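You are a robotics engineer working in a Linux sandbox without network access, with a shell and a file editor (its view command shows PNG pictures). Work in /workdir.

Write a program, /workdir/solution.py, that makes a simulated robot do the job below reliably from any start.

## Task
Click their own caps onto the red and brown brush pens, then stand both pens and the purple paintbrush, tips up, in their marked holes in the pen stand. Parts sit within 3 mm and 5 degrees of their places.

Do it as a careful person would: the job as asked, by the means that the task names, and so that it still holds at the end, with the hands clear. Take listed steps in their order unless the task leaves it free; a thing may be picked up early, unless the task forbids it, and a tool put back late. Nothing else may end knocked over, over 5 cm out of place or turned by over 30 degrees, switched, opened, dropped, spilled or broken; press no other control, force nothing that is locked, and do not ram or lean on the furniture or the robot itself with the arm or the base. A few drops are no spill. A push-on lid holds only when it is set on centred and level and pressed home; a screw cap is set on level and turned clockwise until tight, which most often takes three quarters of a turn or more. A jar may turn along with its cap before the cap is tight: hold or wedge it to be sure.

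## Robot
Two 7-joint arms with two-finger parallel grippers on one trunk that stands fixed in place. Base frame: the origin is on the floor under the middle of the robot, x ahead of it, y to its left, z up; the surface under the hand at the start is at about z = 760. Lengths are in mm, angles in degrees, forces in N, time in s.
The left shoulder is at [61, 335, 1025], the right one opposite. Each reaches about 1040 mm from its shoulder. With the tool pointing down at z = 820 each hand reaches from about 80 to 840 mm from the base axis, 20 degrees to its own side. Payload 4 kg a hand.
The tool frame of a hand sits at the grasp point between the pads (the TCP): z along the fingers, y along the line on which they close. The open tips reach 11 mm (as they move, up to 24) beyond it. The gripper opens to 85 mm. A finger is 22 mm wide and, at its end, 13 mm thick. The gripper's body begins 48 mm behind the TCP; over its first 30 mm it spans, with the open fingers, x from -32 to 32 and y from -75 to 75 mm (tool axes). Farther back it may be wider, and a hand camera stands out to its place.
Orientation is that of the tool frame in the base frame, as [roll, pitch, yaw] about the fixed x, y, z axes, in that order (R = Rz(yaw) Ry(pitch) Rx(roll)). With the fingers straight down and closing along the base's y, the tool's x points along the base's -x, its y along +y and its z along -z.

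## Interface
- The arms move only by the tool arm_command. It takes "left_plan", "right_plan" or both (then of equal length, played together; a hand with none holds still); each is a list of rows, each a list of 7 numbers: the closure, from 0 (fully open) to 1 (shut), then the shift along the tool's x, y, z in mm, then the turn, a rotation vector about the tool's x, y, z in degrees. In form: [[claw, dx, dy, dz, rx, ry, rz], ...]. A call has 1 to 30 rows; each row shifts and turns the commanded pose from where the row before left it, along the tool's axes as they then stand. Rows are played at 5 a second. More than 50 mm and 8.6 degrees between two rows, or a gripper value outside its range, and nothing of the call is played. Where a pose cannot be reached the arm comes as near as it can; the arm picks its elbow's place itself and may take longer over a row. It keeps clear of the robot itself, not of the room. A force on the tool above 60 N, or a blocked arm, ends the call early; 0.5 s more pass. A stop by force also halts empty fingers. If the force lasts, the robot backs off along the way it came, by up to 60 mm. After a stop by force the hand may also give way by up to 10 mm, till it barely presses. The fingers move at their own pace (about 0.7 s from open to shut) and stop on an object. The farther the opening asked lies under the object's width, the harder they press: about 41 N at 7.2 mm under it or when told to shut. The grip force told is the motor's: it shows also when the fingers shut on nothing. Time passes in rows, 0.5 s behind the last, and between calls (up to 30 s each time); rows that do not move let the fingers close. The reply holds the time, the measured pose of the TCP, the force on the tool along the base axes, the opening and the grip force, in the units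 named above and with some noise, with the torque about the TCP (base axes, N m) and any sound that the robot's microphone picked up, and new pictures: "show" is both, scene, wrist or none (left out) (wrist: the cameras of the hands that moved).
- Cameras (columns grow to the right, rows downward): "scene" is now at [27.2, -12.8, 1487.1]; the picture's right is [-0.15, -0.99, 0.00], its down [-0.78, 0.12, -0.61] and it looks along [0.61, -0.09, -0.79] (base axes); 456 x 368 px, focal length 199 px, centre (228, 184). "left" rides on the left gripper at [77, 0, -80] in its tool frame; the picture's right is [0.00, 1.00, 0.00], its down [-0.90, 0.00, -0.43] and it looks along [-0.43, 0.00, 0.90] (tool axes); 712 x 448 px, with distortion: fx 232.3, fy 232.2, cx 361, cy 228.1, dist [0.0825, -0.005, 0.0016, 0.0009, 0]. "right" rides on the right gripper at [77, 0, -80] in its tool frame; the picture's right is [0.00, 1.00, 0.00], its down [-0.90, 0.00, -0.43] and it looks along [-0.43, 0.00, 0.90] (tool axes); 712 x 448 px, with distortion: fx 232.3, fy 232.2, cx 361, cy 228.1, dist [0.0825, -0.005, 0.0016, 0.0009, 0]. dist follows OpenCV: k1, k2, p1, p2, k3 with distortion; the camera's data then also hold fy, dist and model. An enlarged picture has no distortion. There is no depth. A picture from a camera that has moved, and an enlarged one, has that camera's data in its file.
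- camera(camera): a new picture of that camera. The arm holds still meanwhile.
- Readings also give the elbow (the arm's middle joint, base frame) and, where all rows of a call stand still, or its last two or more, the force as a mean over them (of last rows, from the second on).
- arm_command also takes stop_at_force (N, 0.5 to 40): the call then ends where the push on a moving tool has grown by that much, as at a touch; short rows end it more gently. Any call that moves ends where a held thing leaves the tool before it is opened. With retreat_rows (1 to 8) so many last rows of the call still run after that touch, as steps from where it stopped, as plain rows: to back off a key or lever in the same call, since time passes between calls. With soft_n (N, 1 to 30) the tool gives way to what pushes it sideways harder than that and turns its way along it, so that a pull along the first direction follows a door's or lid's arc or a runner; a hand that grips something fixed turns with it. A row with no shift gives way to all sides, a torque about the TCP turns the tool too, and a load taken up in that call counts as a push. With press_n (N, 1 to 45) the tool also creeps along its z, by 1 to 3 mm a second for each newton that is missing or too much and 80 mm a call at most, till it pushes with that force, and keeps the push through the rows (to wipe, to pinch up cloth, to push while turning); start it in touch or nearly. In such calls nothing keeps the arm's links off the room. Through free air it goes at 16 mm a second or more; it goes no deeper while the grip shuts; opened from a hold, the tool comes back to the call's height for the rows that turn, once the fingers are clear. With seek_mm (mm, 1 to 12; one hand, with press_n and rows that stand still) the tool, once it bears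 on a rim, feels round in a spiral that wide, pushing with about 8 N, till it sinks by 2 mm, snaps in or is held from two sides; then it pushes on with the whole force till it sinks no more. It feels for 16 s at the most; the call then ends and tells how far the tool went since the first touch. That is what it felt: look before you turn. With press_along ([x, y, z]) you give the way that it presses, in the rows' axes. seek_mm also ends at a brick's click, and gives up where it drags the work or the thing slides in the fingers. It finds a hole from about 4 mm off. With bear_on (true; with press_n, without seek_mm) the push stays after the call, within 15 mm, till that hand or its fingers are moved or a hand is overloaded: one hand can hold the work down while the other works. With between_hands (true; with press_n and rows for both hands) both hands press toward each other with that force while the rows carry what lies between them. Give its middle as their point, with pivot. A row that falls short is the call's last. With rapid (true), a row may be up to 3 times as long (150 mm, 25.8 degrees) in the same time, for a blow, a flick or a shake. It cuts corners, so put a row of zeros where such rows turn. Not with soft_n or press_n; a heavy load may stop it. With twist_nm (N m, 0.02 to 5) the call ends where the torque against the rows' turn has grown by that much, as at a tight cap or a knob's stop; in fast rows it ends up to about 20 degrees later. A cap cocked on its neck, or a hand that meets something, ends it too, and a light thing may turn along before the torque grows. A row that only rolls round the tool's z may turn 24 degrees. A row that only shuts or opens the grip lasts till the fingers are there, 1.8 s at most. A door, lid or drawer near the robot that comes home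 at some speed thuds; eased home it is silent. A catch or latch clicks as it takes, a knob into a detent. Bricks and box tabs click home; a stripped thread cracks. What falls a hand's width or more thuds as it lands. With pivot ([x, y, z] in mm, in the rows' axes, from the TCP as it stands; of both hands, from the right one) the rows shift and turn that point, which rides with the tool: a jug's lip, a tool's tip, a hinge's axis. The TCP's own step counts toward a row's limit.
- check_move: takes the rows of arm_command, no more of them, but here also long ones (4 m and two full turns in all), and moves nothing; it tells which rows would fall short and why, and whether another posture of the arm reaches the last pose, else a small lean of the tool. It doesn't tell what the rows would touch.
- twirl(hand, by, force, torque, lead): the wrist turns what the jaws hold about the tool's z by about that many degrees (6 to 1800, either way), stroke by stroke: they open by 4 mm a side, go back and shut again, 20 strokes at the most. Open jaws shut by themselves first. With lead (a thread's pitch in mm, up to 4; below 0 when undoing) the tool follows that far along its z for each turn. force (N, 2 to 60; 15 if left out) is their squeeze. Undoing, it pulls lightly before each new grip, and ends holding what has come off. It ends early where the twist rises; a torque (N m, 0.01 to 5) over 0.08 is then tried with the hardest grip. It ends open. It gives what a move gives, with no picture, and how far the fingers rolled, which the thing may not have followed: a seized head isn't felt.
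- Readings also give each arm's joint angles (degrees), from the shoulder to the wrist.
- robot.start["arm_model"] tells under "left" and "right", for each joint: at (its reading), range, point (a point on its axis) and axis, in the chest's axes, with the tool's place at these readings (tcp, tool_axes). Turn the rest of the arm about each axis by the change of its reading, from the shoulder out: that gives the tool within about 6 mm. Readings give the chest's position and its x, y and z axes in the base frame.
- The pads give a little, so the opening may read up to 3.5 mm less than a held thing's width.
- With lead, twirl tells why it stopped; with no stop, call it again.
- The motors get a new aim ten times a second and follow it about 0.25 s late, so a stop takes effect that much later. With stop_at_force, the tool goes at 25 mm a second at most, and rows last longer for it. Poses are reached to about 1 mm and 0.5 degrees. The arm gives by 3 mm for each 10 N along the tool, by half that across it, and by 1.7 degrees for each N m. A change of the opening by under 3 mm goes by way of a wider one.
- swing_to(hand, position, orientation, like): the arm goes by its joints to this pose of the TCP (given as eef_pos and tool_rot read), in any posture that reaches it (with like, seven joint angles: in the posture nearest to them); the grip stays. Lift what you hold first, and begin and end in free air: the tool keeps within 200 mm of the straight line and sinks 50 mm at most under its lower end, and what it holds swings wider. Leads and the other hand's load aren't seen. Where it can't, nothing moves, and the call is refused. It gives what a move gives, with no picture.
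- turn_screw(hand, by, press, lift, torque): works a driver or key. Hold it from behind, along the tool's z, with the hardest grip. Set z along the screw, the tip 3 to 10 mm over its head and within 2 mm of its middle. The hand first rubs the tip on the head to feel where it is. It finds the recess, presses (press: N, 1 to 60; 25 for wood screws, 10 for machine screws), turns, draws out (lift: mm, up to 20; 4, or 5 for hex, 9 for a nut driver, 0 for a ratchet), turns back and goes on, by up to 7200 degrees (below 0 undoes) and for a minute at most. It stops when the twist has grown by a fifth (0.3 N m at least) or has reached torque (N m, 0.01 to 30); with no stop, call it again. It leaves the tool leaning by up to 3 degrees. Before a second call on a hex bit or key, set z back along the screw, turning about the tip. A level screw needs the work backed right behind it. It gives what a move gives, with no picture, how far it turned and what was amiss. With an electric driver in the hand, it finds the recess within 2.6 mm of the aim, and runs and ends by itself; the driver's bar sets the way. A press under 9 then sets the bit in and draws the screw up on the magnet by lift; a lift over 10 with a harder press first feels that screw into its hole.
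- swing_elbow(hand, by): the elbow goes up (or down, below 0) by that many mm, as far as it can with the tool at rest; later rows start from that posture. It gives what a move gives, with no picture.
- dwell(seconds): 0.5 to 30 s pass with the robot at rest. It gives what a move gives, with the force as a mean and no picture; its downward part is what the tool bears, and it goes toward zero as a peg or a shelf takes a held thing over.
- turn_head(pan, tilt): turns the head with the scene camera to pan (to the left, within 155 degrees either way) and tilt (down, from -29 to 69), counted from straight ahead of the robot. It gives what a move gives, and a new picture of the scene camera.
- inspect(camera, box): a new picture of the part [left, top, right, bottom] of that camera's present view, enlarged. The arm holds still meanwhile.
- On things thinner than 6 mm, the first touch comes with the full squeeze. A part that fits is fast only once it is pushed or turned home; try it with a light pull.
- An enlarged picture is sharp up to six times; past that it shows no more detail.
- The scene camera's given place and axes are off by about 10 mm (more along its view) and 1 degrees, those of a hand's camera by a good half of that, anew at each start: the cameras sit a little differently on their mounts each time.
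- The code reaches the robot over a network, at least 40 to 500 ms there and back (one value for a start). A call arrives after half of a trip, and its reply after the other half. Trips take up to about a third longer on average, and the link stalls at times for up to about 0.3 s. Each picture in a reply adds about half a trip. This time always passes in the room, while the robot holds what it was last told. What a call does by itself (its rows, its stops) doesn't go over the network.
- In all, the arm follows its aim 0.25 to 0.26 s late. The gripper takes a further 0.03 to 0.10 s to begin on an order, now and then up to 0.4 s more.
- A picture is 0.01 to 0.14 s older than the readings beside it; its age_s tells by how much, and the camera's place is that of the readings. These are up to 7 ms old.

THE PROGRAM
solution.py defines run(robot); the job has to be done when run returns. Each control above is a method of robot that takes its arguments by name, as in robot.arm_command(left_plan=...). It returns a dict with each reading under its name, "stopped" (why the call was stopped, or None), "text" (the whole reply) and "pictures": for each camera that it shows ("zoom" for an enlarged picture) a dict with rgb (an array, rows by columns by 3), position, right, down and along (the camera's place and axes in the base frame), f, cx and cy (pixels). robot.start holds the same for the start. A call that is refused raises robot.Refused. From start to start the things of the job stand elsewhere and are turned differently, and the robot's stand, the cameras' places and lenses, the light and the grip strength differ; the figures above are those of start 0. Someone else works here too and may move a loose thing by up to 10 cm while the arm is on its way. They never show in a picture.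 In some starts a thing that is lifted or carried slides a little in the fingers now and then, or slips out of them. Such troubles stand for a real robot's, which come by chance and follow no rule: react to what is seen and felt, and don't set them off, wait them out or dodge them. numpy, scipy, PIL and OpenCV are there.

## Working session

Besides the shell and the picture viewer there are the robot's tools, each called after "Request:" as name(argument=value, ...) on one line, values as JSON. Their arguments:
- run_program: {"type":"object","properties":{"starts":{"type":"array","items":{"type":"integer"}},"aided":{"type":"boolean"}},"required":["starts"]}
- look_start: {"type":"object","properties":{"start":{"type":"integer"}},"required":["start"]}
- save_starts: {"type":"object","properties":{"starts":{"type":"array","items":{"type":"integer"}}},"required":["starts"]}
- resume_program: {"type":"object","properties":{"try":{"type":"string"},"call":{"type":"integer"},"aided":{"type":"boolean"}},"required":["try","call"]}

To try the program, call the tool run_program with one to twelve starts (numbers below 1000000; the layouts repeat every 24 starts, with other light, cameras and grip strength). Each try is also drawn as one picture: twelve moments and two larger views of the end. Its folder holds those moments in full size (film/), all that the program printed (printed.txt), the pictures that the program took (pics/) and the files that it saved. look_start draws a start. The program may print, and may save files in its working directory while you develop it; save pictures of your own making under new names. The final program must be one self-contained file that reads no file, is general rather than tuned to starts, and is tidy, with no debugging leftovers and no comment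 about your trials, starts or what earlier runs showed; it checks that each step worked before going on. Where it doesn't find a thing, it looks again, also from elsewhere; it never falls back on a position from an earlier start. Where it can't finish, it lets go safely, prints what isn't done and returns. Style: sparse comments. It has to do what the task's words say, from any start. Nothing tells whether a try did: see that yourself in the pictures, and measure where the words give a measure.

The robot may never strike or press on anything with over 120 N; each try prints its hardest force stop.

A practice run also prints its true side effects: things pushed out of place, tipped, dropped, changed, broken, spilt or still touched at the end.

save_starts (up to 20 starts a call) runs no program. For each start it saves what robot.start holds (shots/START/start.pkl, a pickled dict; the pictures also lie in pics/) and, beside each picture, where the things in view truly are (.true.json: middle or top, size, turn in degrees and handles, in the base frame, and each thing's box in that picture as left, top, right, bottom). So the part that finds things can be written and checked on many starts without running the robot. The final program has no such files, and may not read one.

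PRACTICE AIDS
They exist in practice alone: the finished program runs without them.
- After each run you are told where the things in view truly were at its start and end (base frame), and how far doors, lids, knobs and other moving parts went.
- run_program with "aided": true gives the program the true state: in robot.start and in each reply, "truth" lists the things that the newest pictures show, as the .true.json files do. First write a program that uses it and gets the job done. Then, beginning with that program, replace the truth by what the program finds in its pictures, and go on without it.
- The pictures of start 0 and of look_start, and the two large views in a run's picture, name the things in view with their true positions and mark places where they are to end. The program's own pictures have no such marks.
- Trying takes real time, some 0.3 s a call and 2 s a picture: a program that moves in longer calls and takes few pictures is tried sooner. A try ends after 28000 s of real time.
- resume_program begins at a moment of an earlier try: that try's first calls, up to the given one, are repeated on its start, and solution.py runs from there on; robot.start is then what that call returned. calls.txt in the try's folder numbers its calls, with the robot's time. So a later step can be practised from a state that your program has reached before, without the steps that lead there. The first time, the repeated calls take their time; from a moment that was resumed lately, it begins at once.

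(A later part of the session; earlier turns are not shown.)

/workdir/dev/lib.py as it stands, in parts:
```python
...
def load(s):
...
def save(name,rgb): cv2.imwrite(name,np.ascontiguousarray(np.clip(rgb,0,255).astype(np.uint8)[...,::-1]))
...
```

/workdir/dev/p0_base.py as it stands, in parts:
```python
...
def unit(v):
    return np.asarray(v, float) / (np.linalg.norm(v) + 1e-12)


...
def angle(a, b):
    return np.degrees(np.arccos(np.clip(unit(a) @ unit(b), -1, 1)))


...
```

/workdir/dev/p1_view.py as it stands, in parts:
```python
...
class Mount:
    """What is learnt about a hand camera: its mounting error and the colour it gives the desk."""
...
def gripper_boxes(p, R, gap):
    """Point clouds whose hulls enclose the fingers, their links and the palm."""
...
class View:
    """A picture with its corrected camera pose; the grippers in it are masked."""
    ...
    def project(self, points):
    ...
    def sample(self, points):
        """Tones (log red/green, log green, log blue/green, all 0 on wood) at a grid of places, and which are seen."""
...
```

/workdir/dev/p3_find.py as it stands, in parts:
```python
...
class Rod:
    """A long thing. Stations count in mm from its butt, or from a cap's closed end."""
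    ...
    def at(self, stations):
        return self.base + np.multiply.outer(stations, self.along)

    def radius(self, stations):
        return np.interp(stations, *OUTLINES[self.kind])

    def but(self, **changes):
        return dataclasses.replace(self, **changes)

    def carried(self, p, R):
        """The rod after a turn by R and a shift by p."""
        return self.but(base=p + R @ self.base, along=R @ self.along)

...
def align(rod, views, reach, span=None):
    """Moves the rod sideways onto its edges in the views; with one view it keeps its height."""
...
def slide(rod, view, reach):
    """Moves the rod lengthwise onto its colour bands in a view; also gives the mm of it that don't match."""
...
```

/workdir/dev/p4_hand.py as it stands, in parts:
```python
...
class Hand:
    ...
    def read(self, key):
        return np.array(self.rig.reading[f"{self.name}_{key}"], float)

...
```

Request:
run_program(starts=[0,1,2,4,5,6,7,8], aided=true)

```text
start 0: the program ran to its end; ended at 1373 s after 689 calls; force stops 0; side effects: none; picture: runs/011_start0/film.png
truly, at the start (base frame, mm): red brush pen middle [511.0, 88.0, 765.0], turned -156.0 degrees; brown brush pen middle [510.0, 58.0, 765.0], turned -156.0 degrees; round paintbrush middle [540.0, -147.0, 770.0], turned -70.0 degrees; red pen cap middle [696.0, 14.0, 766.0], turned 18.0 degrees; brown pen cap middle [675.0, 19.0, 767.0], turned 21.0 degrees; pen stand middle [400.0, -340.0, 781.0], turned -90.0 degrees; stained paper towel middle [613.0, 148.0, 764.0]; sketchbook cover middle [598.0, -269.0, 764.0], turned to -0.0 degrees (shut 180.0, open 0.0); black brush pen middle [586.0, 299.0, 766.0], turned -94.0 degrees; blue brush pen middle [580.0, 329.0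, 766.0], turned -94.0 degrees; sketchbook middle [595.0, -57.0, 764.0], turned -89.0 degrees; black pen cap middle [637.0, 297.0, 767.0], turned -94.0 degrees; green brush pen middle [586.0, 357.0, 766.0], turned -91.0 degrees; blue pen cap middle [631.0, 328.0, 767.0], turned -94.0 degrees; set square middle [763.0, 158.0, 785.0], turned -87.0 degrees; yellow brush pen middle [580.0, 389.0, 766.0], turned -92.0 degrees
truly, at the end (base frame, mm): red brush pen middle [509.0, 88.0, 765.0], turned -160.0 degrees; brown brush pen middle [400.0, -340.0, 835.0], turned 164.0 degrees; round paintbrush middle [399.0, -382.0, 863.0], turned 117.0 degrees; red pen cap middle [413.0, 46.0, 766.0], turned 75.0 degrees; brown pen cap middle [400.0, -340.0, 886.0], turned 134.0 degrees; pen stand middle [400.0, -340.0, 781.0], turned -90.0 degrees; mixing dish middle [540.0, -465.0, 765.0], turned -86.0 degrees; watercolour block middle [565.0, 535.0, 765.0], turned -93.0 degrees; sponge middle [550.0, -610.0, 776.0]; yellow brush pen middle [580.0, 389.0, 766.0], turned -92.0 degrees; green brush pen middle [586.0, 357.0, 766.0], turned -91.0 degrees; blue brush pen middle [580.0, 329.0, 766.0], turned -94.0 degrees; black brush pen middle [586.0, 299.0, 766.0], turned -94.0 degrees; yellow pen cap middle [631.0, 390.0, 767.0], turned -92.0 degrees; rinse jar middle [675.0, -435.0, 807.0], turned -90.0 degrees; green pen cap middle [637.0, 358.0, 767.0], turned -91.0 degrees
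truly, parts that move: sketchbook cover turns from 180 (shut) to 0 (open) degrees: -0 at the start, -0 to -0 on the way, -0 at the end; supply box lid turns from 0 (shut) to 125 (open) degrees: -0 at the start, -0 to -0 on the way, -0 at the end; desk fan vanes turns from 0 (shut) to 180 (open) degrees: 0 at the start, 0 to 0 on the way, 0 at the end
Trying again: the red pen can't be found
Trying again: the red pen can't be found
Trying again: the red pen can't be found
Trying again: the red pen can't be found
Trying again: the red pen can't be found
Trying again: the brown pen can't be found
Trying again: the fingers missed the brown pen
capped ['brown'] standing ['purple paintbrush', 'brown capped pen'] calls 689

start 1: the program ran to its end; ended at 960 s after 519 calls; force stops 0; side effects: none; picture: runs/011_start1/film.png
truly, at the start (base frame, mm): red brush pen middle [561.0, 187.0, 765.0], turned -156.0 degrees; brown brush pen middle [562.0, 134.0, 765.0], turned -154.0 degrees; round paintbrush middle [590.0, -45.0, 770.0], turned -70.0 degrees; red pen cap middle [746.0, 114.0, 766.0], turned 17.0 degrees; brown pen cap middle [727.0, 100.0, 767.0], turned 23.0 degrees; pen stand middle [450.0, -240.0, 781.0], turned -90.0 degrees; sketchbook cover middle [646.0, -168.0, 764.0], turned to -0.0 degrees (shut 180.0, open 0.0); mixing dish middle [590.0, -365.0, 765.0], turned -86.0 degrees; stained paper towel middle [663.0, 248.0, 764.0]; black brush pen middle [637.0, 399.0, 766.0], turned -94.0 degrees; rinse jar middle [725.0, -335.0, 807.0], turned -90.0 degrees; blue brush pen middle [631.0, 429.0, 766.0], turned -94.0 degrees; green brush pen middle [637.0, 457.0, 766.0], turned -91.0 degrees; black pen cap middle [687.0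, 397.0, 767.0], turned -94.0 degrees; blue pen cap middle [681.0, 428.0, 767.0], turned -94.0 degrees; yellow brush pen middle [631.0, 489.0, 766.0], turned -92.0 degrees
truly, at the end (base frame, mm): red brush pen middle [438.0, -194.0, 835.0], turned 120.0 degrees; brown brush pen middle [443.0, -236.0, 835.0], turned 128.0 degrees; round paintbrush middle [452.0, -273.0, 863.0], turned 128.0 degrees; red pen cap middle [439.0, -193.0, 886.0], turned 54.0 degrees; brown pen cap middle [443.0, -235.0, 886.0], turned 64.0 degrees; pen stand middle [443.0, -236.0, 781.0], turned -83.0 degrees; sponge middle [600.0, -510.0, 776.0]; mixing dish middle [590.0, -365.0, 765.0], turned -86.0 degrees; yellow brush pen middle [631.0, 489.0, 766.0], turned -92.0 degrees; blue brush pen middle [631.0, 429.0, 766.0], turned -94.0 degrees; green brush pen middle [637.0, 457.0, 766.0], turned -91.0 degrees; black brush pen middle [637.0, 399.0, 766.0], turned -94.0 degrees; masking tape middle [610.0, -630.0, 769.0], turned -90.0 degrees; watercolour block middle [615.0, 635.0, 765.0], turned -93.0 degrees
truly, parts that move: sketchbook cover turns from 180 (shut) to 0 (open) degrees: -0 at the start, -0 to -0 on the way, -0 at the end
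Trying again: the red capped pen can't be made out over its hole
capped ['red', 'brown'] standing ['purple paintbrush', 'brown capped pen', 'red capped pen'] calls 519

start 2: the program ran to its end; ended at 836 s after 447 calls; force stops 0; side effects: none; picture: runs/011_start2/film.png
truly, at the start (base frame, mm): red brush pen middle [511.0, 137.0, 765.0], turned -156.0 degrees; brown brush pen middle [506.0, 111.0, 765.0], turned -157.0 degrees; round paintbrush middle [544.0, -73.0, 770.0], turned -67.0 degrees; red pen cap middle [696.0, 64.0, 766.0], turned 17.0 degrees; brown pen cap middle [669.0, 70.0, 767.0], turned 21.0 degrees; pen stand middle [400.0, -290.0, 781.0], turned -90.0 degrees; sketchbook cover middle [607.0, -193.0, 764.0], turned to -0.0 degrees (shut 180.0, open 0.0); mixing dish middle [540.0, -415.0, 765.0], turned -86.0 degrees; rinse jar middle [675.0, -385.0, 807.0], turned -90.0 degrees; ochre paint cake middle [746.0, -246.0, 769.0], turned -90.0 degrees; sienna paint cake middle [746.0, -268.0, 769.0], turned -89.0 degrees; green paint cake middle [746.0, -224.0, 769.0], turned -88.0 degrees; grey paint cake middle [746.0, -290.0, 769.0], turned -92.0 degrees; emerald paint cake middle [746.0, -202.0, 769.0], turned -91.0 degrees; sky paint cake middle [746.0, -180.0, 769.0], turned -89.0 degrees; paint box middle [760.0, -235.0, 766.0], turned -90.0 degrees
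truly, at the end (base frame, mm): red brush pen middle [400.0, -249.0, 835.0], turned 108.0 degrees; brown brush pen middle [401.0, -290.0, 835.0], turned 107.0 degrees; round paintbrush middle [400.0, -331.0, 863.0], turned 102.0 degrees; red pen cap middle [401.0, -248.0, 886.0], turned 44.0 degrees; brown pen cap middle [400.0, -290.0, 886.0], turned 150.0 degrees; pen stand middle [400.0, -290.0, 781.0], turned -90.0 degrees; sponge middle [550.0, -560.0, 776.0]; mixing dish middle [540.0, -415.0, 765.0], turned -86.0 degrees; yellow brush pen middle [581.0, 439.0, 766.0], turned -92.0 degrees; watercolour block middle [565.0, 585.0, 765.0], turned -93.0 degrees; green brush pen middle [587.0, 407.0, 766.0], turned -91.0 degrees; blue brush pen middle [581.0, 379.0, 766.0], turned -94.0 degrees; black brush pen middle [587.0, 349.0, 766.0], turned -94.0 degrees; masking tape middle [560.0, -680.0, 769.0], turned -90.0 degrees; yellow pen cap middle [631.0, 439.0, 767.0], turned -92.0 degrees; green pen cap middle [637.0, 408.0, 767.0], turned -91.0 degrees
truly, parts that move: sketchbook cover turns from 180 (shut) to 0 (open) degrees: -0 at the start, -0 to -0 on the way, -0 at the end
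capped ['red', 'brown'] standing ['purple paintbrush', 'brown capped pen', 'red capped pen'] calls 447

start 4: the program ran to its end; ended at 875 s after 441 calls; force stops 0; side effects: none; picture: runs/011_start4/film.png
truly, at the start (base frame, mm): red brush pen middle [511.0, 187.0, 765.0], turned -156.0 degrees; brown brush pen middle [503.0, 140.0, 765.0], turned -149.0 degrees; round paintbrush middle [544.0, -23.0, 770.0], turned -67.0 degrees; red pen cap middle [696.0, 114.0, 766.0], turned 17.0 degrees; brown pen cap middle [671.0, 123.0, 767.0], turned 29.0 degrees; pen stand middle [400.0, -240.0, 781.0], turned -90.0 degrees; sketchbook cover middle [607.0, -143.0, 764.0], turned to -0.0 degrees (shut 180.0, open 0.0); mixing dish middle [540.0, -365.0, 765.0], turned -86.0 degrees; rinse jar middle [675.0, -335.0, 807.0], turned -90.0 degrees; ochre paint cake middle [746.0, -196.0, 769.0], turned -90.0 degrees; sienna paint cake middle [746.0, -218.0, 769.0], turned -89.0 degrees; green paint cake middle [746.0, -174.0, 769.0], turned -88.0 degrees; grey paint cake middle [746.0, -240.0, 769.0], turned -92.0 degrees; stained paper towel middle [613.0, 248.0, 764.0]; emerald paint cake middle [746.0, -152.0, 769.0], turned -91.0 degrees; sky paint cake middle [746.0, -130.0, 769.0], turned -89.0 degrees
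truly, at the end (base frame, mm): red brush pen middle [399.0, -198.0, 835.0], turned 113.0 degrees; brown brush pen middle [400.0, -241.0, 835.0], turned 116.0 degrees; round paintbrush middle [400.0, -281.0, 863.0], turned 103.0 degrees; red pen cap middle [399.0, -197.0, 886.0], turned 104.0 degrees; brown pen cap middle [401.0, -240.0, 886.0], turned 45.0 degrees; sponge middle [550.0, -510.0, 776.0]; pen stand middle [400.0, -240.0, 781.0], turned -90.0 degrees; yellow brush pen middle [581.0, 489.0, 766.0], turned -92.0 degrees; mixing dish middle [540.0, -365.0, 765.0], turned -86.0 degrees; blue brush pen middle [581.0, 429.0, 766.0], turned -94.0 degrees; green brush pen middle [587.0, 457.0, 766.0], turned -91.0 degrees; black brush pen middle [587.0, 399.0, 766.0], turned -94.0 degrees; masking tape middle [560.0, -630.0, 769.0], turned -90.0 degrees; watercolour block middle [565.0, 635.0, 765.0], turned -93.0 degrees; yellow pen cap middle [631.0, 489.0, 767.0], turned -92.0 degrees; blue pen cap middle [631.0, 428.0, 767.0], turned -94.0 degrees
truly, parts that move: sketchbook cover turns from 180 (shut) to 0 (open) degrees: -0 at the start, -0 to -0 on the way, -0 at the end; supply box lid turns from 0 (shut) to 125 (open) degrees: -0 at the start, -0 to -0 on the way, -0 at the end
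capped ['red', 'brown'] standing ['purple paintbrush', 'brown capped pen', 'red capped pen'] calls 441

start 5: the program ran to its end; ended at 902 s after 472 calls; force stops 0; side effects: none; picture: runs/011_start5/film.png
truly, at the start (base frame, mm): red brush pen middle [561.0, 137.0, 765.0], turned -156.0 degrees; brown brush pen middle [556.0, 96.0, 765.0], turned -156.0 degrees; round paintbrush middle [594.0, -73.0, 770.0], turned -67.0 degrees; red pen cap middle [746.0, 64.0, 766.0], turned 17.0 degrees; brown pen cap middle [720.0, 57.0, 767.0], turned 21.0 degrees; pen stand middle [450.0, -290.0, 781.0], turned -90.0 degrees; stained paper towel middle [663.0, 198.0, 764.0]; sketchbook middle [645.0, 18.0, 764.0], turned -87.0 degrees; sketchbook cover middle [657.0, -193.0, 764.0], turned to -0.0 degrees (shut 180.0, open 0.0); black brush pen middle [637.0, 349.0, 766.0], turned -94.0 degrees; blue brush pen middle [631.0, 379.0, 766.0], turned -94.0 degrees; mixing dish middle [590.0, -415.0, 765.0], turned -86.0 degrees; green brush pen middle [637.0, 407.0, 766.0], turned -91.0 degrees; black pen cap middle [687.0, 347.0, 767.0], turned -94.0 degrees; blue pen cap middle [681.0, 378.0, 767.0], turned -94.0 degrees; yellow brush pen middle [631.0, 439.0, 766.0], turned -92.0 degrees
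truly, at the end (base frame, mm): red brush pen middle [451.0, -247.0, 835.0], turned 121.0 degrees; brown brush pen middle [450.0, -290.0, 835.0], turned 114.0 degrees; round paintbrush middle [450.0, -332.0, 863.0], turned 117.0 degrees; red pen cap middle [451.0, -247.0, 886.0], turned 58.0 degrees; brown pen cap middle [451.0, -290.0, 886.0], turned 32.0 degrees; pen stand middle [450.0, -290.0, 781.0], turned -90.0 degrees; mixing dish middle [590.0, -415.0, 765.0], turned -86.0 degrees; sponge middle [600.0, -560.0, 776.0]; yellow brush pen middle [631.0, 439.0, 766.0], turned -92.0 degrees; watercolour block middle [615.0, 585.0, 765.0], turned -93.0 degrees; green brush pen middle [637.0, 407.0, 766.0], turned -91.0 degrees; blue brush pen middle [631.0, 379.0, 766.0], turned -94.0 degrees; black brush pen middle [637.0, 349.0, 766.0], turned -94.0 degrees; masking tape middle [610.0, -680.0, 769.0], turned -90.0 degrees
truly, parts that move: sketchbook cover turns from 180 (shut) to 0 (open) degrees: -0 at the start, -0 to -0 on the way, -0 at the end; supply box lid turns from 0 (shut) to 125 (open) degrees: -0 at the start, -0 to -0 on the way, -0 at the end
capped ['red', 'brown'] standing ['purple paintbrush', 'brown capped pen', 'red capped pen'] calls 472

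start 6: the program ran to its end; ended at 1000 s after 452 calls; force stops 0; side effects: none; picture: runs/011_start6/film.png
truly, at the start (base frame, mm): red brush pen middle [511.0, 287.0, 765.0], turned -156.0 degrees; brown brush pen middle [512.0, 234.0, 765.0], turned -153.0 degrees; round paintbrush middle [540.0, 80.0, 770.0], turned -71.0 degrees; red pen cap middle [696.0, 214.0, 766.0], turned 17.0 degrees; brown pen cap middle [677.0, 204.0, 767.0], turned 25.0 degrees; pen stand middle [400.0, -140.0, 781.0], turned -90.0 degrees; black brush pen middle [587.0, 499.0, 766.0], turned -94.0 degrees; blue brush pen middle [581.0, 529.0, 766.0], turned -94.0 degrees; green brush pen middle [587.0, 557.0, 766.0], turned -91.0 degrees; stained paper towel middle [613.0, 348.0, 764.0]; black pen cap middle [637.0, 497.0, 767.0], turned -94.0 degrees; yellow brush pen middle [581.0, 589.0, 766.0], turned -92.0 degrees; blue pen cap middle [631.0, 528.0, 767.0], turned -94.0 degrees; green pen cap middle [637.0, 558.0, 767.0], turned -91.0 degrees; yellow pen cap middle [631.0, 589.0, 767.0], turned -92.0 degrees; sketchbook cover middle [595.0, -43.0, 764.0], turned to -0.0 degrees (shut 180.0, open 0.0)
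truly, at the end (base frame, mm): red brush pen middle [400.0, -98.0, 835.0], turned 106.0 degrees; brown brush pen middle [399.0, -140.0, 835.0], turned 106.0 degrees; round paintbrush middle [402.0, -179.0, 864.0], turned 102.0 degrees; red pen cap middle [401.0, -97.0, 886.0], turned 13.0 degrees; brown pen cap middle [400.0, -140.0, 886.0], turned 39.0 degrees; sponge middle [550.0, -410.0, 776.0]; masking tape middle [560.0, -530.0, 769.0], turned -90.0 degrees; blue brush pen middle [581.0, 529.0, 766.0], turned -94.0 degrees; black brush pen middle [587.0, 499.0, 766.0], turned -94.0 degrees; green brush pen middle [587.0, 557.0, 766.0], turned -91.0 degrees; yellow brush pen middle [581.0, 589.0, 766.0], turned -92.0 degrees; mixing dish middle [540.0, -265.0, 765.0], turned -86.0 degrees; stained paper towel middle [613.0, 348.0, 764.0]; pen stand middle [400.0, -140.0, 781.0], turned -90.0 degrees; watercolour block middle [565.0, 735.0, 765.0], turned -93.0 degrees; water jug middle [730.0, -490.0, 845.0], turned -110.0 degrees
truly, parts that move: sketchbook cover turns from 180 (shut) to 0 (open) degrees: -0 at the start, -0 to -0 on the way, -0 at the end; supply box lid turns from 0 (shut) to 125 (open) degrees: -0 at the start, -0 to -0 on the way, -0 at the end
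capped ['red', 'brown'] standing ['purple paintbrush', 'brown capped pen', 'red capped pen'] calls 452

start 7: the program ran to its end; ended at 894 s after 466 calls; force stops 0; side effects: none; picture: runs/011_start7/film.png
truly, at the start (base frame, mm): red brush pen middle [511.0, 87.0, 765.0], turned -156.0 degrees; brown brush pen middle [509.0, 36.0, 765.0], turned -153.0 degrees; round paintbrush middle [544.0, -123.0, 770.0], turned -67.0 degrees; red pen cap middle [696.0, 14.0, 766.0], turned 17.0 degrees; brown pen cap middle [674.0, 5.0, 767.0], turned 24.0 degrees; pen stand middle [400.0, -340.0, 781.0], turned -90.0 degrees; sketchbook cover middle [607.0, -243.0, 764.0], turned to -0.0 degrees (shut 180.0, open 0.0); stained paper towel middle [613.0, 148.0, 764.0]; mixing dish middle [540.0, -465.0, 765.0], turned -86.0 degrees; black brush pen middle [587.0, 299.0, 766.0], turned -94.0 degrees; rinse jar middle [675.0, -435.0, 807.0], turned -90.0 degrees; blue brush pen middle [581.0, 329.0, 766.0], turned -94.0 degrees; sketchbook middle [595.0, -32.0, 764.0], turned -87.0 degrees; green brush pen middle [587.0, 357.0, 766.0], turned -91.0 degrees; black pen cap middle [637.0, 297.0, 767.0], turned -94.0 degrees; blue pen cap middle [631.0, 328.0, 767.0], turned -94.0 degrees
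truly, at the end (base frame, mm): red brush pen middle [400.0, -299.0, 835.0], turned 111.0 degrees; brown brush pen middle [379.0, 214.0, 765.0], turned -105.0 degrees; round paintbrush middle [400.0, -383.0, 863.0], turned 112.0 degrees; red pen cap middle [401.0, -298.0, 886.0], turned 43.0 degrees; brown pen cap middle [673.0, 5.0, 767.0], turned -105.0 degrees; pen stand middle [400.0, -340.0, 781.0], turned -90.0 degrees; mixing dish middle [540.0, -465.0, 765.0], turned -86.0 degrees; watercolour block middle [565.0, 535.0, 765.0], turned -93.0 degrees; sponge middle [550.0, -610.0, 776.0]; yellow brush pen middle [581.0, 389.0, 766.0], turned -92.0 degrees; green brush pen middle [587.0, 357.0, 766.0], turned -91.0 degrees; blue brush pen middle [581.0, 329.0, 766.0], turned -94.0 degrees; black brush pen middle [587.0, 299.0, 766.0], turned -94.0 degrees; rinse jar middle [675.0, -435.0, 807.0], turned -90.0 degrees; masking tape middle [560.0, -730.0, 769.0], turned -90.0 degrees; graphite pencil middle [662.0, 530.0, 764.0], turned -178.0 degrees
truly, parts that move: sketchbook cover turns from 180 (shut) to 0 (open) degrees: -0 at the start, -0 to -0 on the way, -0 at the end; supply box lid turns from 0 (shut) to 125 (open) degrees: -0 at the start, -0 to -0 on the way, -0 at the end
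Trying again: the cap doesn't slide on
Trying again: the right hand can't get a view
Trying again: the right hand can't get a view
Trying again: the right hand can't get a view
Trying again: the right hand can't get a view
capped ['red'] standing ['purple paintbrush', 'red capped pen'] calls 466

start 8: the program ran to its end; ended at 1378 s after 731 calls; force stops 0; side effects: none; picture: runs/011_start8/film.png
truly, at the start (base frame, mm): red brush pen middle [511.0, 287.0, 765.0], turned -156.0 degrees; brown brush pen middle [512.0, 234.0, 765.0], turned -153.0 degrees; round paintbrush middle [544.0, 77.0, 770.0], turned -67.0 degrees; red pen cap middle [696.0, 214.0, 766.0], turned 17.0 degrees; brown pen cap middle [677.0, 204.0, 767.0], turned 25.0 degrees; pen stand middle [400.0, -140.0, 781.0], turned -90.0 degrees; stained paper towel middle [613.0, 348.0, 764.0]; sketchbook middle [595.0, 168.0, 764.0], turned -87.0 degrees; sketchbook cover middle [607.0, -43.0, 764.0], turned to -0.0 degrees (shut 180.0, open 0.0); black brush pen middle [587.0, 499.0, 766.0], turned -94.0 degrees; blue brush pen middle [581.0, 529.0, 766.0], turned -94.0 degrees; mixing dish middle [540.0, -265.0, 765.0], turned -86.0 degrees; black pen cap middle [637.0, 497.0, 767.0], turned -94.0 degrees; set square middle [763.0, 357.0, 785.0], turned -87.0 degrees; green brush pen middle [587.0, 557.0, 766.0], turned -91.0 degrees; blue pen cap middle [631.0, 528.0, 767.0], turned -94.0 degrees
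truly, at the end (base frame, mm): red brush pen middle [394.0, -22.0, 836.0], turned 153.0 degrees; brown brush pen middle [411.0, -64.0, 836.0], turned 127.0 degrees; round paintbrush middle [425.0, -98.0, 863.0], turned 127.0 degrees; red pen cap middle [393.0, -21.0, 886.0], turned 102.0 degrees; brown pen cap middle [411.0, -68.0, 886.0], turned -157.0 degrees; sponge middle [550.0, -410.0, 776.0]; masking tape middle [560.0, -530.0, 769.0], turned -90.0 degrees; blue brush pen middle [581.0, 529.0, 766.0], turned -94.0 degrees; black brush pen middle [587.0, 499.0, 766.0], turned -94.0 degrees; green brush pen middle [587.0, 557.0, 766.0], turned -91.0 degrees; yellow brush pen middle [581.0, 589.0, 766.0], turned -92.0 degrees; mixing dish middle [540.0, -265.0, 765.0], turned -86.0 degrees; blue pen cap middle [631.0, 528.0, 767.0], turned -94.0 degrees; black pen cap middle [637.0, 497.0, 767.0], turned -94.0 degrees; stained paper towel middle [613.0, 348.0, 764.0]; green pen cap middle [637.0, 558.0, 767.0], turned -91.0 degrees
truly, parts that move: sketchbook cover turns from 180 (shut) to 0 (open) degrees: -0 at the start, -0 to -0 on the way, -0 at the end; supply box lid turns from 0 (shut) to 125 (open) degrees: -0 at the start, -0 to -0 on the way, -0 at the end; water mister trigger turns from 0 (shut) to 20 (open) degrees: -0 at the start, -0 to -0 on the way, -0 at the end
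Trying again: the red capped pen doesn't go into its hole
Trying again: the red capped pen can't be found
Trying again: the red capped pen can't be found
Trying again: the red capped pen can't be found
Trying again: the red capped pen can't be found
capped ['red', 'brown'] standing ['purple paintbrush', 'brown capped pen'] calls 731
```

```bash
cd /workdir; for s in 1 8; do echo == $s; grep -n "T pen stand" runs/011_start$s/log.txt | cut -c1-120 | head -20; done; grep -n "Trying\|! " runs/011_start1/log.txt | head
```

```text
== 1
8:   T pen stand [450.0, -240.0, 781.0] -90.0 0
793:    T pen stand [443.0, -236.0, 781.0] -83.0 0
== 8
8:   T pen stand [400.0, -140.0, 781.0] -90.0 0
856:    T pen stand [400.0, -90.0, 791.0] -77.0 10
863:    T pen stand [409.0, -55.0, 798.0] -66.0 17
870:    T pen stand [409.0, -60.0, 781.0] -68.0 0
777:  ! sight_hole: the red capped pen can't be made out over its hole
778: ! stand: the red capped pen can't be made out over its hole
```

```bash
cd /workdir; sed -n '735,800p' runs/011_start1/log.txt | grep -v "T brown\|T red pen cap" | cut -c1-175; echo; sed -n '835,875p' runs/011_start8/log.txt | grep -v "T brown\|T red pen cap" | cut -c1-175
```

```text
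 . 445 swing l t=814.9 p [ 445.  -176.3  902.1] err 0.7 dq 1 F [-0.2 -0.1  0.6] gap 10.4 q [ 10  55 -38 118  34 -41  19]  
   T red brush pen [450.0, -196.0, 885.0] 120.0 1
 > sight_hole [ 450.2 -198.1  801.4] [[[ 521.6 -345.   948.8] arr] [[ 613.4 -244.5  940.4] arr]] @445 t=814.9
  . 446 swing r t=822.6 p [ 521.7 -344.7  949.1] err 0.4 dq 1 F [-0.6  0.9  0.5] gap 85.3 q [-29  34 -36  86  10  69  23]  
    T red brush pen [450.0, -197.0, 885.0] 120.0 1
  . 448 swing r t=825.7 p [ 613.7 -244.   939.6] err 1.0 dq 1 F [1.1 0.4 0.1] gap 85.3 q [-12  52 -37  56  16  88  66]  
 < sight_hole  = [<red capped pen mid [ 449.9 -196.3  902.6] hd 81.0 el 89.5 m 0.44> [ 449.9 -197.9  800.9]]
 > insert [ 444.7 -178.   870.6] arr @449 t=825.7
  . 450 swing l t=827.0 p [ 444.6 -177.8  873.4] err 0.3 dq 4 F [ 0.2 -0.6 -0.5] gap 10.4 q [ 12  58 -36 117  34 -43  21]  
    T red brush pen [450.0, -198.0, 856.0] 120.0 0
  . 451 arm_c l t=830.3 p [ 445.1 -178.4  852.8] F [ 0.  -0.1  1.5] gap 10.4 q [ 12  61 -34 117  34 -45  22] stopped in row 14 (left hand): the force on the tool changed by as
    T red brush pen [451.0, -198.0, 835.0] 120.0 0
  . 452 arm_c l t=832.1 p [ 445.4 -177.6  887.5] F [-0.4  0.3  0.1] gap 10.4 q [ 11  56 -37 118  33 -42  20]  
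    T red brush pen [451.0, -198.0, 870.0] 120.0 0
 < insert  = False
 > sight_hole [ 449.9 -197.9  800.9] [[[ 613.4 -244.5  940.4] arr] [[ 521.6 -345.   948.8] arr]] @452 t=832.1
  . 453 swing r t=832.9 p [ 613.6 -244.4  939.8] err 0.6 dq 1 F [0.1 0.4 0.8] gap 85.3 q [-12  52 -37  56  16  88  66]  
  . 455 swing r t=836.0 p [ 522.  -345.4  948.5] err 0.6 dq 2 F [-0.2  0.4 -0.3] gap 85.3 q [-28  33 -33  86   9  69  24]  
 < sight_hole  = [<red capped pen mid [ 450.  -197.8  894.6] hd -169.5 el 89.5 m 0.39> [ 449.5 -197.8  800.5]]
 > insert [ 444.8 -177.8  862.8] arr @456 t=836.0
  . 457 swing l t=837.2 p [ 444.6 -177.8  865.4] err 0.4 dq 3 F [ 0.5 -0.1 -0.8] gap 10.4 q [ 12  60 -36 117  34 -44  21]  
    T red brush pen [450.0, -198.0, 848.0] 120.0 0
  . 458 arm_c l t=839.9 p [ 444.  -177.9  852.9] F [0.  0.2 1.3] gap 10.4 q [ 12  61 -35 117  34 -45  22] stopped in row 10 (left hand): the force on the tool changed by as mu
    T red brush pen [449.0, -198.0, 836.0] 120.0 0
  . 459 arm_c l t=841.5 p [ 443.9 -176.3  879. ] F [-0.2 -0.2 -0.1] gap 10.4 q [ 11  58 -36 118  34 -43  20]  
    T red brush pen [449.0, -197.0, 862.0] 120.0 0
 < insert  = False
 > sight_hole [ 449.5 -197.8  800.5] [[[ 521.6 -345.   948.8] arr] [[ 613.4 -244.5  940.4] arr]] @459 t=841.5
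  . 460 swing r t=842.3 p [ 522.2 -345.1  948.3] err 0.8 dq 2 F [-0.6  0.  -0.5] gap 85.3 q [-28  33 -33  86   9  69  24]  
  . 462 swing r t=845.4 p [ 613.3 -244.9  940.8] err 0.6 dq 1 F [-0.4  0.7  0.4] gap 85.3 q [-12  52 -38  56  16  87  66]  
    T round paintbrush [454.0, -279.0, 863.0] 121.0 4
  ! sight_hole: the red capped pen can't be made out over its hole
 ! stand: the red capped pen can't be made out over its hole
> recover the red capped pen can't be made out over its hole @463 t=845.4
 > lay left @463 t=845.4
  . 464 swing r t=847.0 p [ 607.8 -245.2  976.1] err 0.7 dq 0 F [ 0.9  0.2 -0.3] gap 85.3 q [-12  49 -38  54  16  92  65]  
  . 465 swing r t=848.9 p [ 518.9 -297.2 1001.4] err 0.6 dq 0 F [ 0.6 -0.1  0.7] gap 85.3 q [-37  41 -60  78  18  82  81]  
  . 466 swing r t=850.9 p [ 450.3 -351.  1012.1] err 0.6 dq 0 F [ 0.   0.7 -0.3] gap 85.3 q [-57  34 -72  92  19  77 104]  
  . 467 swing r t=854.0 p [ 330.3 -480.4 1029.5] err 0.5 dq 5 F [ 0.3  0.6 -0.2] gap 85.3 q [-96  31 -98 106  31  80 150]  
  . 468 swing l t=856.4 p [414.2 -71.6 876.5] err 0.4 dq 1 F [-0.3  0.4 -0.4] gap 10.4 q [ -2  44 -45 123  42 -13  -6]  
    T red brush pen [418.0, -94.0, 853.0] 133.0 17
    T round paintbrush [452.0, -273.0, 863.0] 128.0 4
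    T pen stand [443.0, -236.0, 781.0] -83.0 0
  . 469 swing l t=858.7 p [397.3  28.1 861.7] err 0.4 dq 3 F [-0.2  1.2 -0.3] gap 10.4 q [ -7  36 -51 120  32  18 -14]  
    T red brush pen [398.0, 16.0, 831.0] 145.0 18
  . 470 swing l t=860.2 p [376.4  80.5 862. ] err 0.8 dq 2 F [-0.3 -0.1  0.1] gap 10.4 q [ -9  34 -53 119  32  32 -24]  
    T red brush pen [375.0, 74.0, 830.0] 156.0 27
  . 471 swing l t=861.8 p [375.1 129.  850.6] err 0.5 dq 1 F [ 0.8 -0.2  0.1] gap 10.4 q [ -1  31 -38 115  17  40 -14]  

    T red brush pen [401.0, -98.0, 838.0] 99.0 0
  . 485 arm_c l t=903.8 p [401.3 -76.5 852.5] F [-0.9 -1.2  0.3] gap 10.8 q [ -6  62 -34 121  76 -42   6] stopped in row 4 (left hand): the force on the tool changed by as muc
    T red brush pen [401.0, -98.0, 835.0] 99.0 0
  . 486 arm_c l t=905.1 p [400.3 -76.2 869.8] F [ 0.2  0.1 -0.1] gap 10.8 q [ -7  60 -35 122  77 -41   3]  
    T red brush pen [400.0, -98.0, 853.0] 99.0 0
 < insert  = False
 ! stand: the red capped pen doesn't go into its hole
> recover the red capped pen doesn't go into its hole @486 t=905.1
 > lay left @486 t=905.1
  . 487 swing r t=907.5 p [ 325.1 -353.1  992.7] err 0.4 dq 2 F [ 0.7  0.2 -0.2] gap 85.2 q [-86  24 -93 115  16  68 147]  
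    T red brush pen [400.0, -98.0, 853.0] 100.0 0
  . 488 swing r t=909.3 p [ 330.3 -480.3 1030.5] err 0.9 dq 4 F [ 0.4  0.9 -0.2] gap 85.2 q [-97  30 -97 106  30  80 152]  
  . 489 swing l t=911.7 p [379.4   0.8 875.3] err 4.7 dq 1 F [ 2.4 -4.   5.4] gap 10.8 q [ -4  35 -35 135  51 -23  -4]  
    T red brush pen [387.0, -26.0, 852.0] 123.0 22
    T round paintbrush [402.0, -113.0, 879.0] 118.0 14
    T pen stand [400.0, -90.0, 791.0] -77.0 10
  . 490 swing l t=913.5 p [363.9  42.2 873. ] err 0.9 dq 5 F [ 2.1 -2.3 -1. ] gap 6.4 q [ -5  28 -42 136  36  -6  -4]  
    T red brush pen [379.0, 12.0, 851.0] 140.0 30
    T round paintbrush [415.0, -63.0, 887.0] 131.0 22
    T pen stand [409.0, -55.0, 798.0] -66.0 17
  . 491 swing l t=914.9 p [366.2  63.8 867.1] err 15.6 dq 8 F [ 0.  -0.1  1.5] gap 0.0 q [ -8  27 -46 133  33   4  -7] stopped (left hand): the held thing left the tool; the c
    T red brush pen [394.0, -22.0, 836.0] 153.0 1
    T round paintbrush [427.0, -103.0, 864.0] 127.0 3
    T pen stand [409.0, -60.0, 781.0] -68.0 0
  ! lay: the red capped pen slipped out of the fingers
> stand red capped pen @491 t=914.9
 > ready red capped pen fn [380 220] @491 t=914.9
  > find red capped pen @491 t=914.9
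   . 492 arm_c l t=917.1 p [365.9  63.9 866.8] F [ 0.  -0.   0.1] gap 85.1 q [ -8  27 -46 133  33   4  -7]  
```

```bash
cd /workdir; cat > dev/rv.py <<'EOF'
exec(open('/workdir/dev/lib.py').read())
import glob,re,json
def run_views(run):
    d=f'/workdir/runs/{run}'; V,M,level=pickle.load(open(d+'/views.pkl','rb'))
    files=sorted(f for f in glob.glob(d+'/pics/*.png') if not os.path.basename(f).startswith('000'))
    files.sort(key=lambda f:int(os.path.basename(f).split('_')[0]))
    assert len(files)==len(V),(len(files),len(V))
    mounts={}
    for h in M: mounts[h]=Mount(); vars(mounts[h]).update(M[h])
    out={}
    for f,(n,h,pic,hands) in zip(files,V):
        v=View(dict(pic,rgb=cv2.imread(f)[...,::-1].copy()),mounts[h],[b for p,R,g,_ in hands for b in gripper_boxes(p,R,g)])
        v.hands=hands; v.file=f; v.hand=h; v.n=n; out[n]=v
    return out,level
def held(v,i):
    p,R,g,l=v.hands[i]; return Rod(**l).carried(p,R)
def truth_at(run,n):
    T={}; 
    for l in open(f'/workdir/runs/{run}/log.txt'):
        m=re.match(r'\s*\. (\d+) ',l)
        if m and int(m[1])>n: break
        m=re.match(r'\s*T (.*) \[(.*)\] (\S+) (\S+)',l)
        if m: T[m[1]]=dict(centre=np.array(eval(m[2])),yaw=float(m[3]),tilt=float(m[4]))
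    return T
def sheet(ims,cols,name='/workdir/m.png',W=430,H=300):
    o=[]
    for t,im in ims:
        im=np.clip(im,0,255).astype(np.uint8); k=min(W/im.shape[1],H/im.shape[0]); im=cv2.resize(im,None,fx=k,fy=k,interpolation=cv2.INTER_AREA)
        c=np.zeros((H,W,3),np.uint8); c[:im.shape[0],:im.shape[1]]=im[:H,:W]; cv2.putText(c,str(t),(3,14),0,.5,(0,0,255),1); o.append(c)
    while len(o)%cols: o.append(o[0]*0)
    save(name,np.vstack([np.hstack(o[i:i+cols]) for i in range(0,len(o),cols)]))
def draw(v,rod,im=None,col=(0,255,0)):
    im=v.rgb.copy() if im is None else im
    s=np.linspace(0,rod.length,40); a=unit(np.cross(rod.along,rod.middle-v.p))
    pts=np.vstack([rod.at(s)+rod.radius(s)[:,None]*a,(rod.at(s)-rod.radius(s)[:,None]*a)[::-1]])
    cv2.polylines(im,[np.round(v.project(pts)*16).astype(np.int32)],True,col,1,cv2.LINE_AA,4); return im
EOF
cat > dev/d1.py <<'EOF'
exec(open('/workdir/dev/rv.py').read())
V,l=run_views('011_start1'); print([n for n in V if n>380])
sheet([(n,V[n].rgb) for n in V if 390<n<464][-12:],4)
EOF
python3 dev/d1.py; for s in 0 1 2 4 5 6 7 8; do grep -h "< check" runs/011_start$s/log.txt | cut -c1-120; done
```

```text
[382, 388, 401, 403, 408, 420, 422, 427, 435, 447, 449, 454, 456, 461, 463, 479, 481, 487, 493, 507, 509, 514]
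 < check  = <purple paintbrush mid [ 400.2 -380.6  859. ] hd 50.5 el 89.9 m 0.88>
 < check  = <brown capped pen mid [ 399.5 -338.7  835.2] hd -100.1 el 90.0 m 0.84>
 < check  = <purple paintbrush mid [ 452.7 -282.9  858.9] hd -19.6 el 88.5 m 0.72>
 < check  = <brown capped pen mid [ 449.8 -240.1  835.1] hd 95.3 el 89.7 m 0.73>
 < check  = <red capped pen mid [ 438.7 -194.2  835.1] hd 94.8 el 89.5 m 0.74>
 < check  = <purple paintbrush mid [ 399.9 -332.   859.5] hd 36.1 el 89.9 m 0.87>
 < check  = <brown capped pen mid [ 400.  -290.4  835.7] hd 81.4 el 89.9 m 0.83>
 < check  = <red capped pen mid [ 399.7 -249.1  835.7] hd 81.2 el 89.6 m 0.86>
 < check  = <purple paintbrush mid [ 400.3 -281.9  859.2] hd 36.8 el 89.9 m 0.88>
 < check  = <brown capped pen mid [ 400.1 -240.4  835.4] hd 81.9 el 89.9 m 0.82>
 < check  = <red capped pen mid [ 400.  -197.7  835.5] hd 81.4 el 89.8 m 0.88>
 < check  = <purple paintbrush mid [ 449.3 -332.3  859. ] hd 51.4 el 90.0 m 0.90>
 < check  = <brown capped pen mid [ 449.6 -290.6  835.2] hd 96.6 el 89.9 m 0.77>
 < check  = <red capped pen mid [ 449.3 -248.   835.2] hd 96.0 el 89.6 m 0.83>
 < check  = <purple paintbrush mid [ 399.  -182.3  859.5] hd 147.1 el 89.8 m 0.88>
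 < check  = <brown capped pen mid [ 399.3 -140.5  835.7] hd 98.4 el 89.8 m 0.77>
 < check  = <red capped pen mid [399.2 -97.7 835.7] hd 98.0 el 89.9 m 0.77>
 < check  = <purple paintbrush mid [ 399.2 -382.4  859.1] hd 50.5 el 89.8 m 0.87>
 < check  = <red capped pen mid [ 399.  -299.1  835.3] hd 80.4 el 89.7 m 0.83>
 < check  = <purple paintbrush mid [ 400.1 -182.4  859.2] hd 143.7 el 89.9 m 0.90>
 < check  = <brown capped pen mid [ 400.  -140.7  835.4] hd 101.9 el 89.9 m 0.85>
```

View /workdir/m.png

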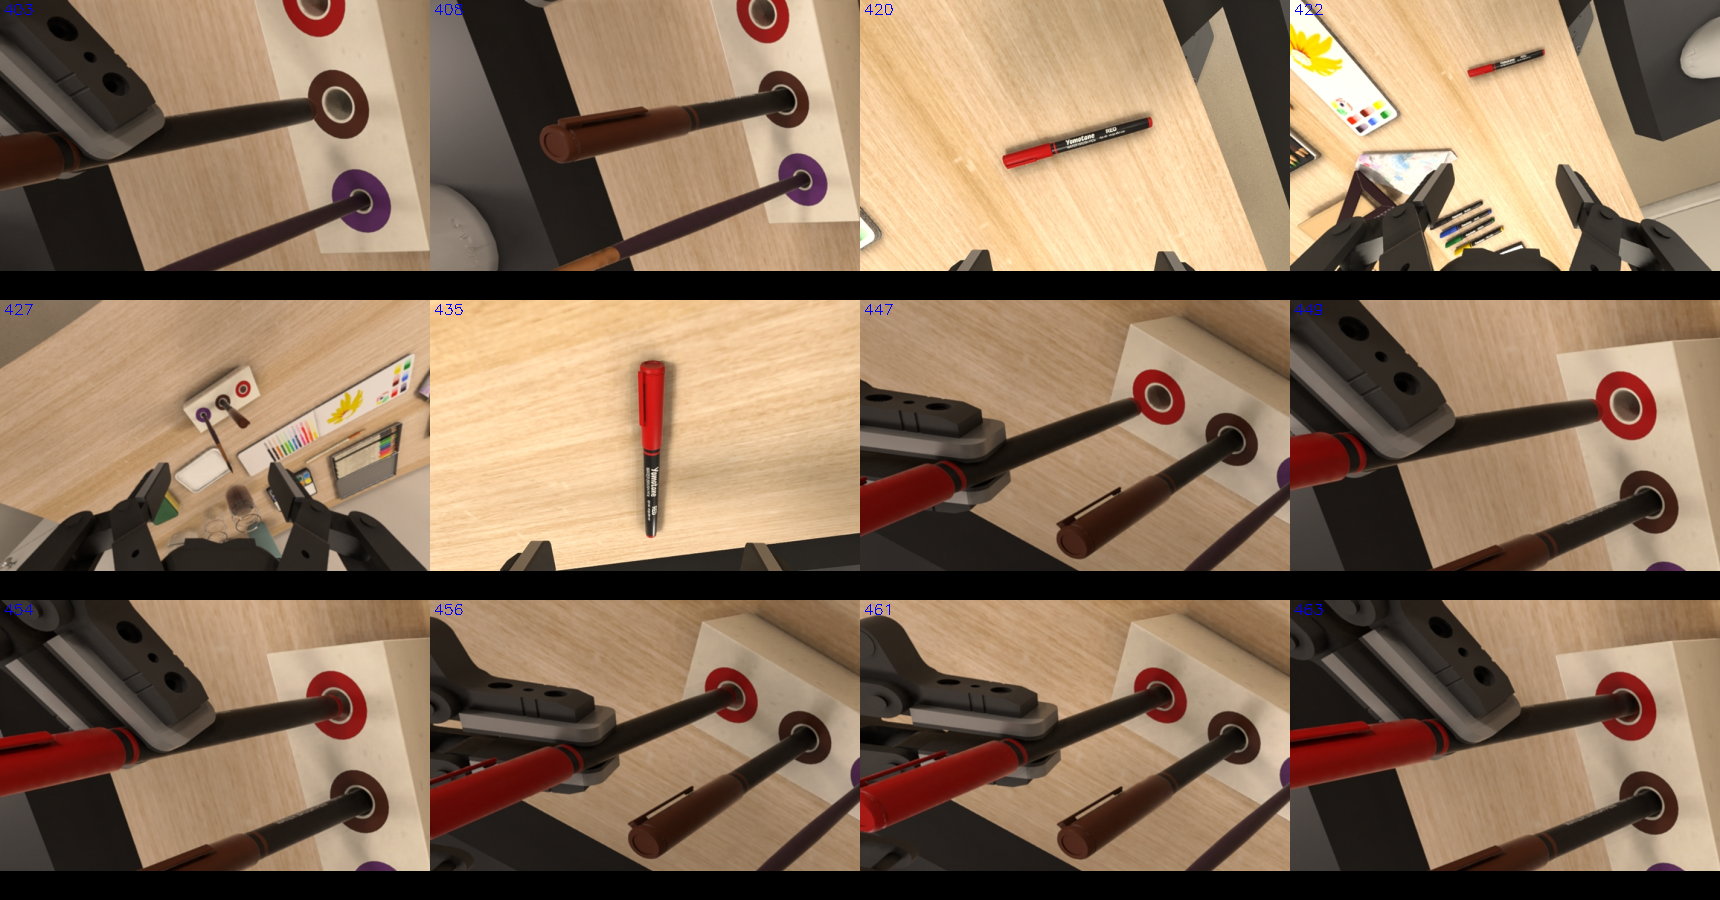

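```bash
cd /workdir; cat > dev/d2.py <<'EOF'
exec(open('/workdir/dev/rv.py').read())
import matplotlib; matplotlib.use('Agg'); import matplotlib.pyplot as plt
fig,ax=plt.subplots(3,3,figsize=(18,10)); 
for s in (0,1,2,4,5,6,7,8):
    run=f'011_start{s}'; V,l=run_views(run); done=set()
    txt=open(f'runs/{run}/log.txt').read()
    for m in re.finditer(r'> sight_hole .* @(\d+)',txt):
        ns=[n for n in V if n>int(m[1])][:2]; rod=held(V[ns[0]],0)
        if rod.colour in done: continue
        done.add(rod.colour)
        T=truth_at(run,ns[1]); t=T['round paintbrush' if rod.colour=='purple' else rod.colour+' brush pen']
        vs=[V[n] for n in ns]; r=align(rod,vs,10,(5,50))
        L=187 if rod.colour=='purple' else 131
        d=(t['centre']-r.at(L/2))@r.along; r=r.but(base=r.at(d)); 
        sl=[slide(r,v,14)[0] for v in vs]
        print(s,rod.colour,'model off %.1f'%d,'match %.2f'%r.match,'slide err',[round(float((x.base-r.base)@r.along),1) for x in sl], 'tilt',t['tilt'],'%.1f'%angle(r.along,Z))
        for v in vs:
            st=np.arange(-20,130,.5); f=unit((v.p-r.base)-((v.p-r.base)@r.along)*r.along)
            tn,seen=v.sample((r.at(st)+r.radius(st)[:,None]*.95*f)[None]); tn=tn[0]; tn[~seen[0]]=np.nan
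            for c in range(3): ax[['red','brown','purple'].index(rod.colour),c].plot(st,tn[:,c],lw=.7)
for a in ax.flat: a.grid()
plt.tight_layout(); plt.savefig('m.png',dpi=85)
EOF
python3 dev/d2.py
```

```text
Traceback (most recent call last):
  File "/workdir/dev/d2.py", line 2, in <module>
    import matplotlib; matplotlib.use('Agg'); import matplotlib.pyplot as plt
    ^^^^^^^^^^^^^^^^^
ModuleNotFoundError: No module named 'matplotlib'
```

```bash
cd /workdir; cat > dev/d2.py <<'EOF'
exec(open('/workdir/dev/rv.py').read())
W,H=600,300; im=np.full((3*H,3*W,3),255,np.uint8); rng=np.random.default_rng(0)
R=[(-.6,2),(-3,.5),(-1,1)]
def px(r,c,s,y): return np.column_stack([c*W+(s+20)*4,r*H+H-(y-R[c][0])/(R[c][1]-R[c][0])*H])
for r in range(3):
  for c in range(3):
    for y in np.arange(-3,2.1,.5):
        if R[c][0]<y<R[c][1]: p=px(r,c,np.array([-20,130]),np.array([y,y])).astype(int); cv2.line(im,p[0],p[1],(200,200,200)); cv2.putText(im,str(y),p[0],0,.4,(0,0,0))
    for x in range(-20,130,20): p=px(r,c,np.array([x,x]),np.array(R[c])).astype(int); cv2.line(im,p[0],p[1],(200,200,200)); cv2.putText(im,str(x),p[0],0,.4,(0,0,0))
D=[]
for s in (0,1,2,4,5,6,7,8):
    run=f'011_start{s}'; V,l=run_views(run); done=set()
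    txt=open(f'runs/{run}/log.txt').read()
    for m in re.finditer(r'> sight_hole .* @(\d+)',txt):
        ns=[n for n in V if n>int(m[1])][:2]; rod=held(V[ns[0]],0)
        if rod.colour in done: continue
        done.add(rod.colour)
        T=truth_at(run,ns[1]); t=T['round paintbrush' if rod.colour=='purple' else rod.colour+' brush pen']
        vs=[V[n] for n in ns]; r=align(rod,vs,10,(5,50))
        L=187 if rod.colour=='purple' else 131
        d=(t['centre']-r.at(L/2))@r.along; r=r.but(base=r.at(d)); 
        sl=[slide(r,v,14)[0] for v in vs]
        print(s,rod.colour,'model off %.1f'%d,'match %.2f'%r.match,'slide err',[round(float((x.base-r.base)@r.along),1) for x in sl], 'tilt',t['tilt'],'%.1f'%angle(r.along,Z))
        for v in vs:
            st=np.arange(-20,130,.5); f=unit((v.p-r.base)-((v.p-r.base)@r.along)*r.along)
            tn,seen=v.sample((r.at(st)+r.radius(st)[:,None]*.95*f)[None]); tn=tn[0]; col=[int(x) for x in rng.integers(0,200,3)]
            for c in range(3):
                p=px(['red','brown','purple'].index(rod.colour),c,st,tn[:,c]).astype(int)
                for i in range(len(p)-1):
                    if seen[0,i] and seen[0,i+1]: cv2.line(im,p[i],p[i+1],col)
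save('m.png',im)
EOF
python3 dev/d2.py
```

```text
0 purple model off -0.2 match 0.72 slide err [1.5, 3.5] tilt 5.0 4.7
0 brown model off 1.7 match 0.74 slide err [0.0, 0.5] tilt 1.0 0.6
1 purple model off -0.7 match 0.68 slide err [1.5, 0.5] tilt 5.0 4.3
1 brown model off 0.2 match 0.69 slide err [-2.0, -2.5] tilt 1.0 0.7
1 red model off 0.4 match 0.69 slide err [14.0, -0.5] tilt 1.0 0.6
2 purple model off 0.8 match 0.79 slide err [0.5, 0.5] tilt 4.0 4.5
2 brown model off 2.9 match 0.77 slide err [-1.0, -1.0] tilt 1.0 0.5
2 red model off 1.6 match 0.77 slide err [0.0, -0.5] tilt 1.0 0.6
4 purple model off 0.3 match 0.84 slide err [0.0, 1.0] tilt 5.0 4.3
4 brown model off 2.6 match 0.75 slide err [0.5, 0.0] tilt 0.0 0.1
4 red model off 3.1 match 0.73 slide err [0.5, 0.5] tilt 0.0 0.4
5 purple model off -1.0 match 0.79 slide err [0.0, 0.5] tilt 4.0 4.0
5 brown model off 0.3 match 0.77 slide err [-0.5, -1.0] tilt 0.0 0.4
5 red model off -0.9 match 0.83 slide err [0.0, -0.5] tilt 1.0 1.6
6 purple model off 3.7 match 0.77 slide err [0.5, 2.0] tilt 5.0 4.5
6 brown model off 1.2 match 0.69 slide err [-1.0, 0.5] tilt 1.0 0.7
6 red model off 1.5 match 0.75 slide err [-0.5, 1.0] tilt 1.0 1.2
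7 purple model off 0.4 match 0.78 slide err [0.5, 0.0] tilt 4.0 3.9
7 red model off 0.6 match 0.76 slide err [0.0, -1.0] tilt 1.0 0.7
8 purple model off 0.8 match 0.82 slide err [-1.5, -1.0] tilt 5.0 4.6
8 brown model off 2.5 match 0.72 slide err [-4.5, -3.5] tilt 1.0 0.6
8 red model off 1.7 match 0.79 slide err [11.5, -2.5] tilt 0.0 0.3
```

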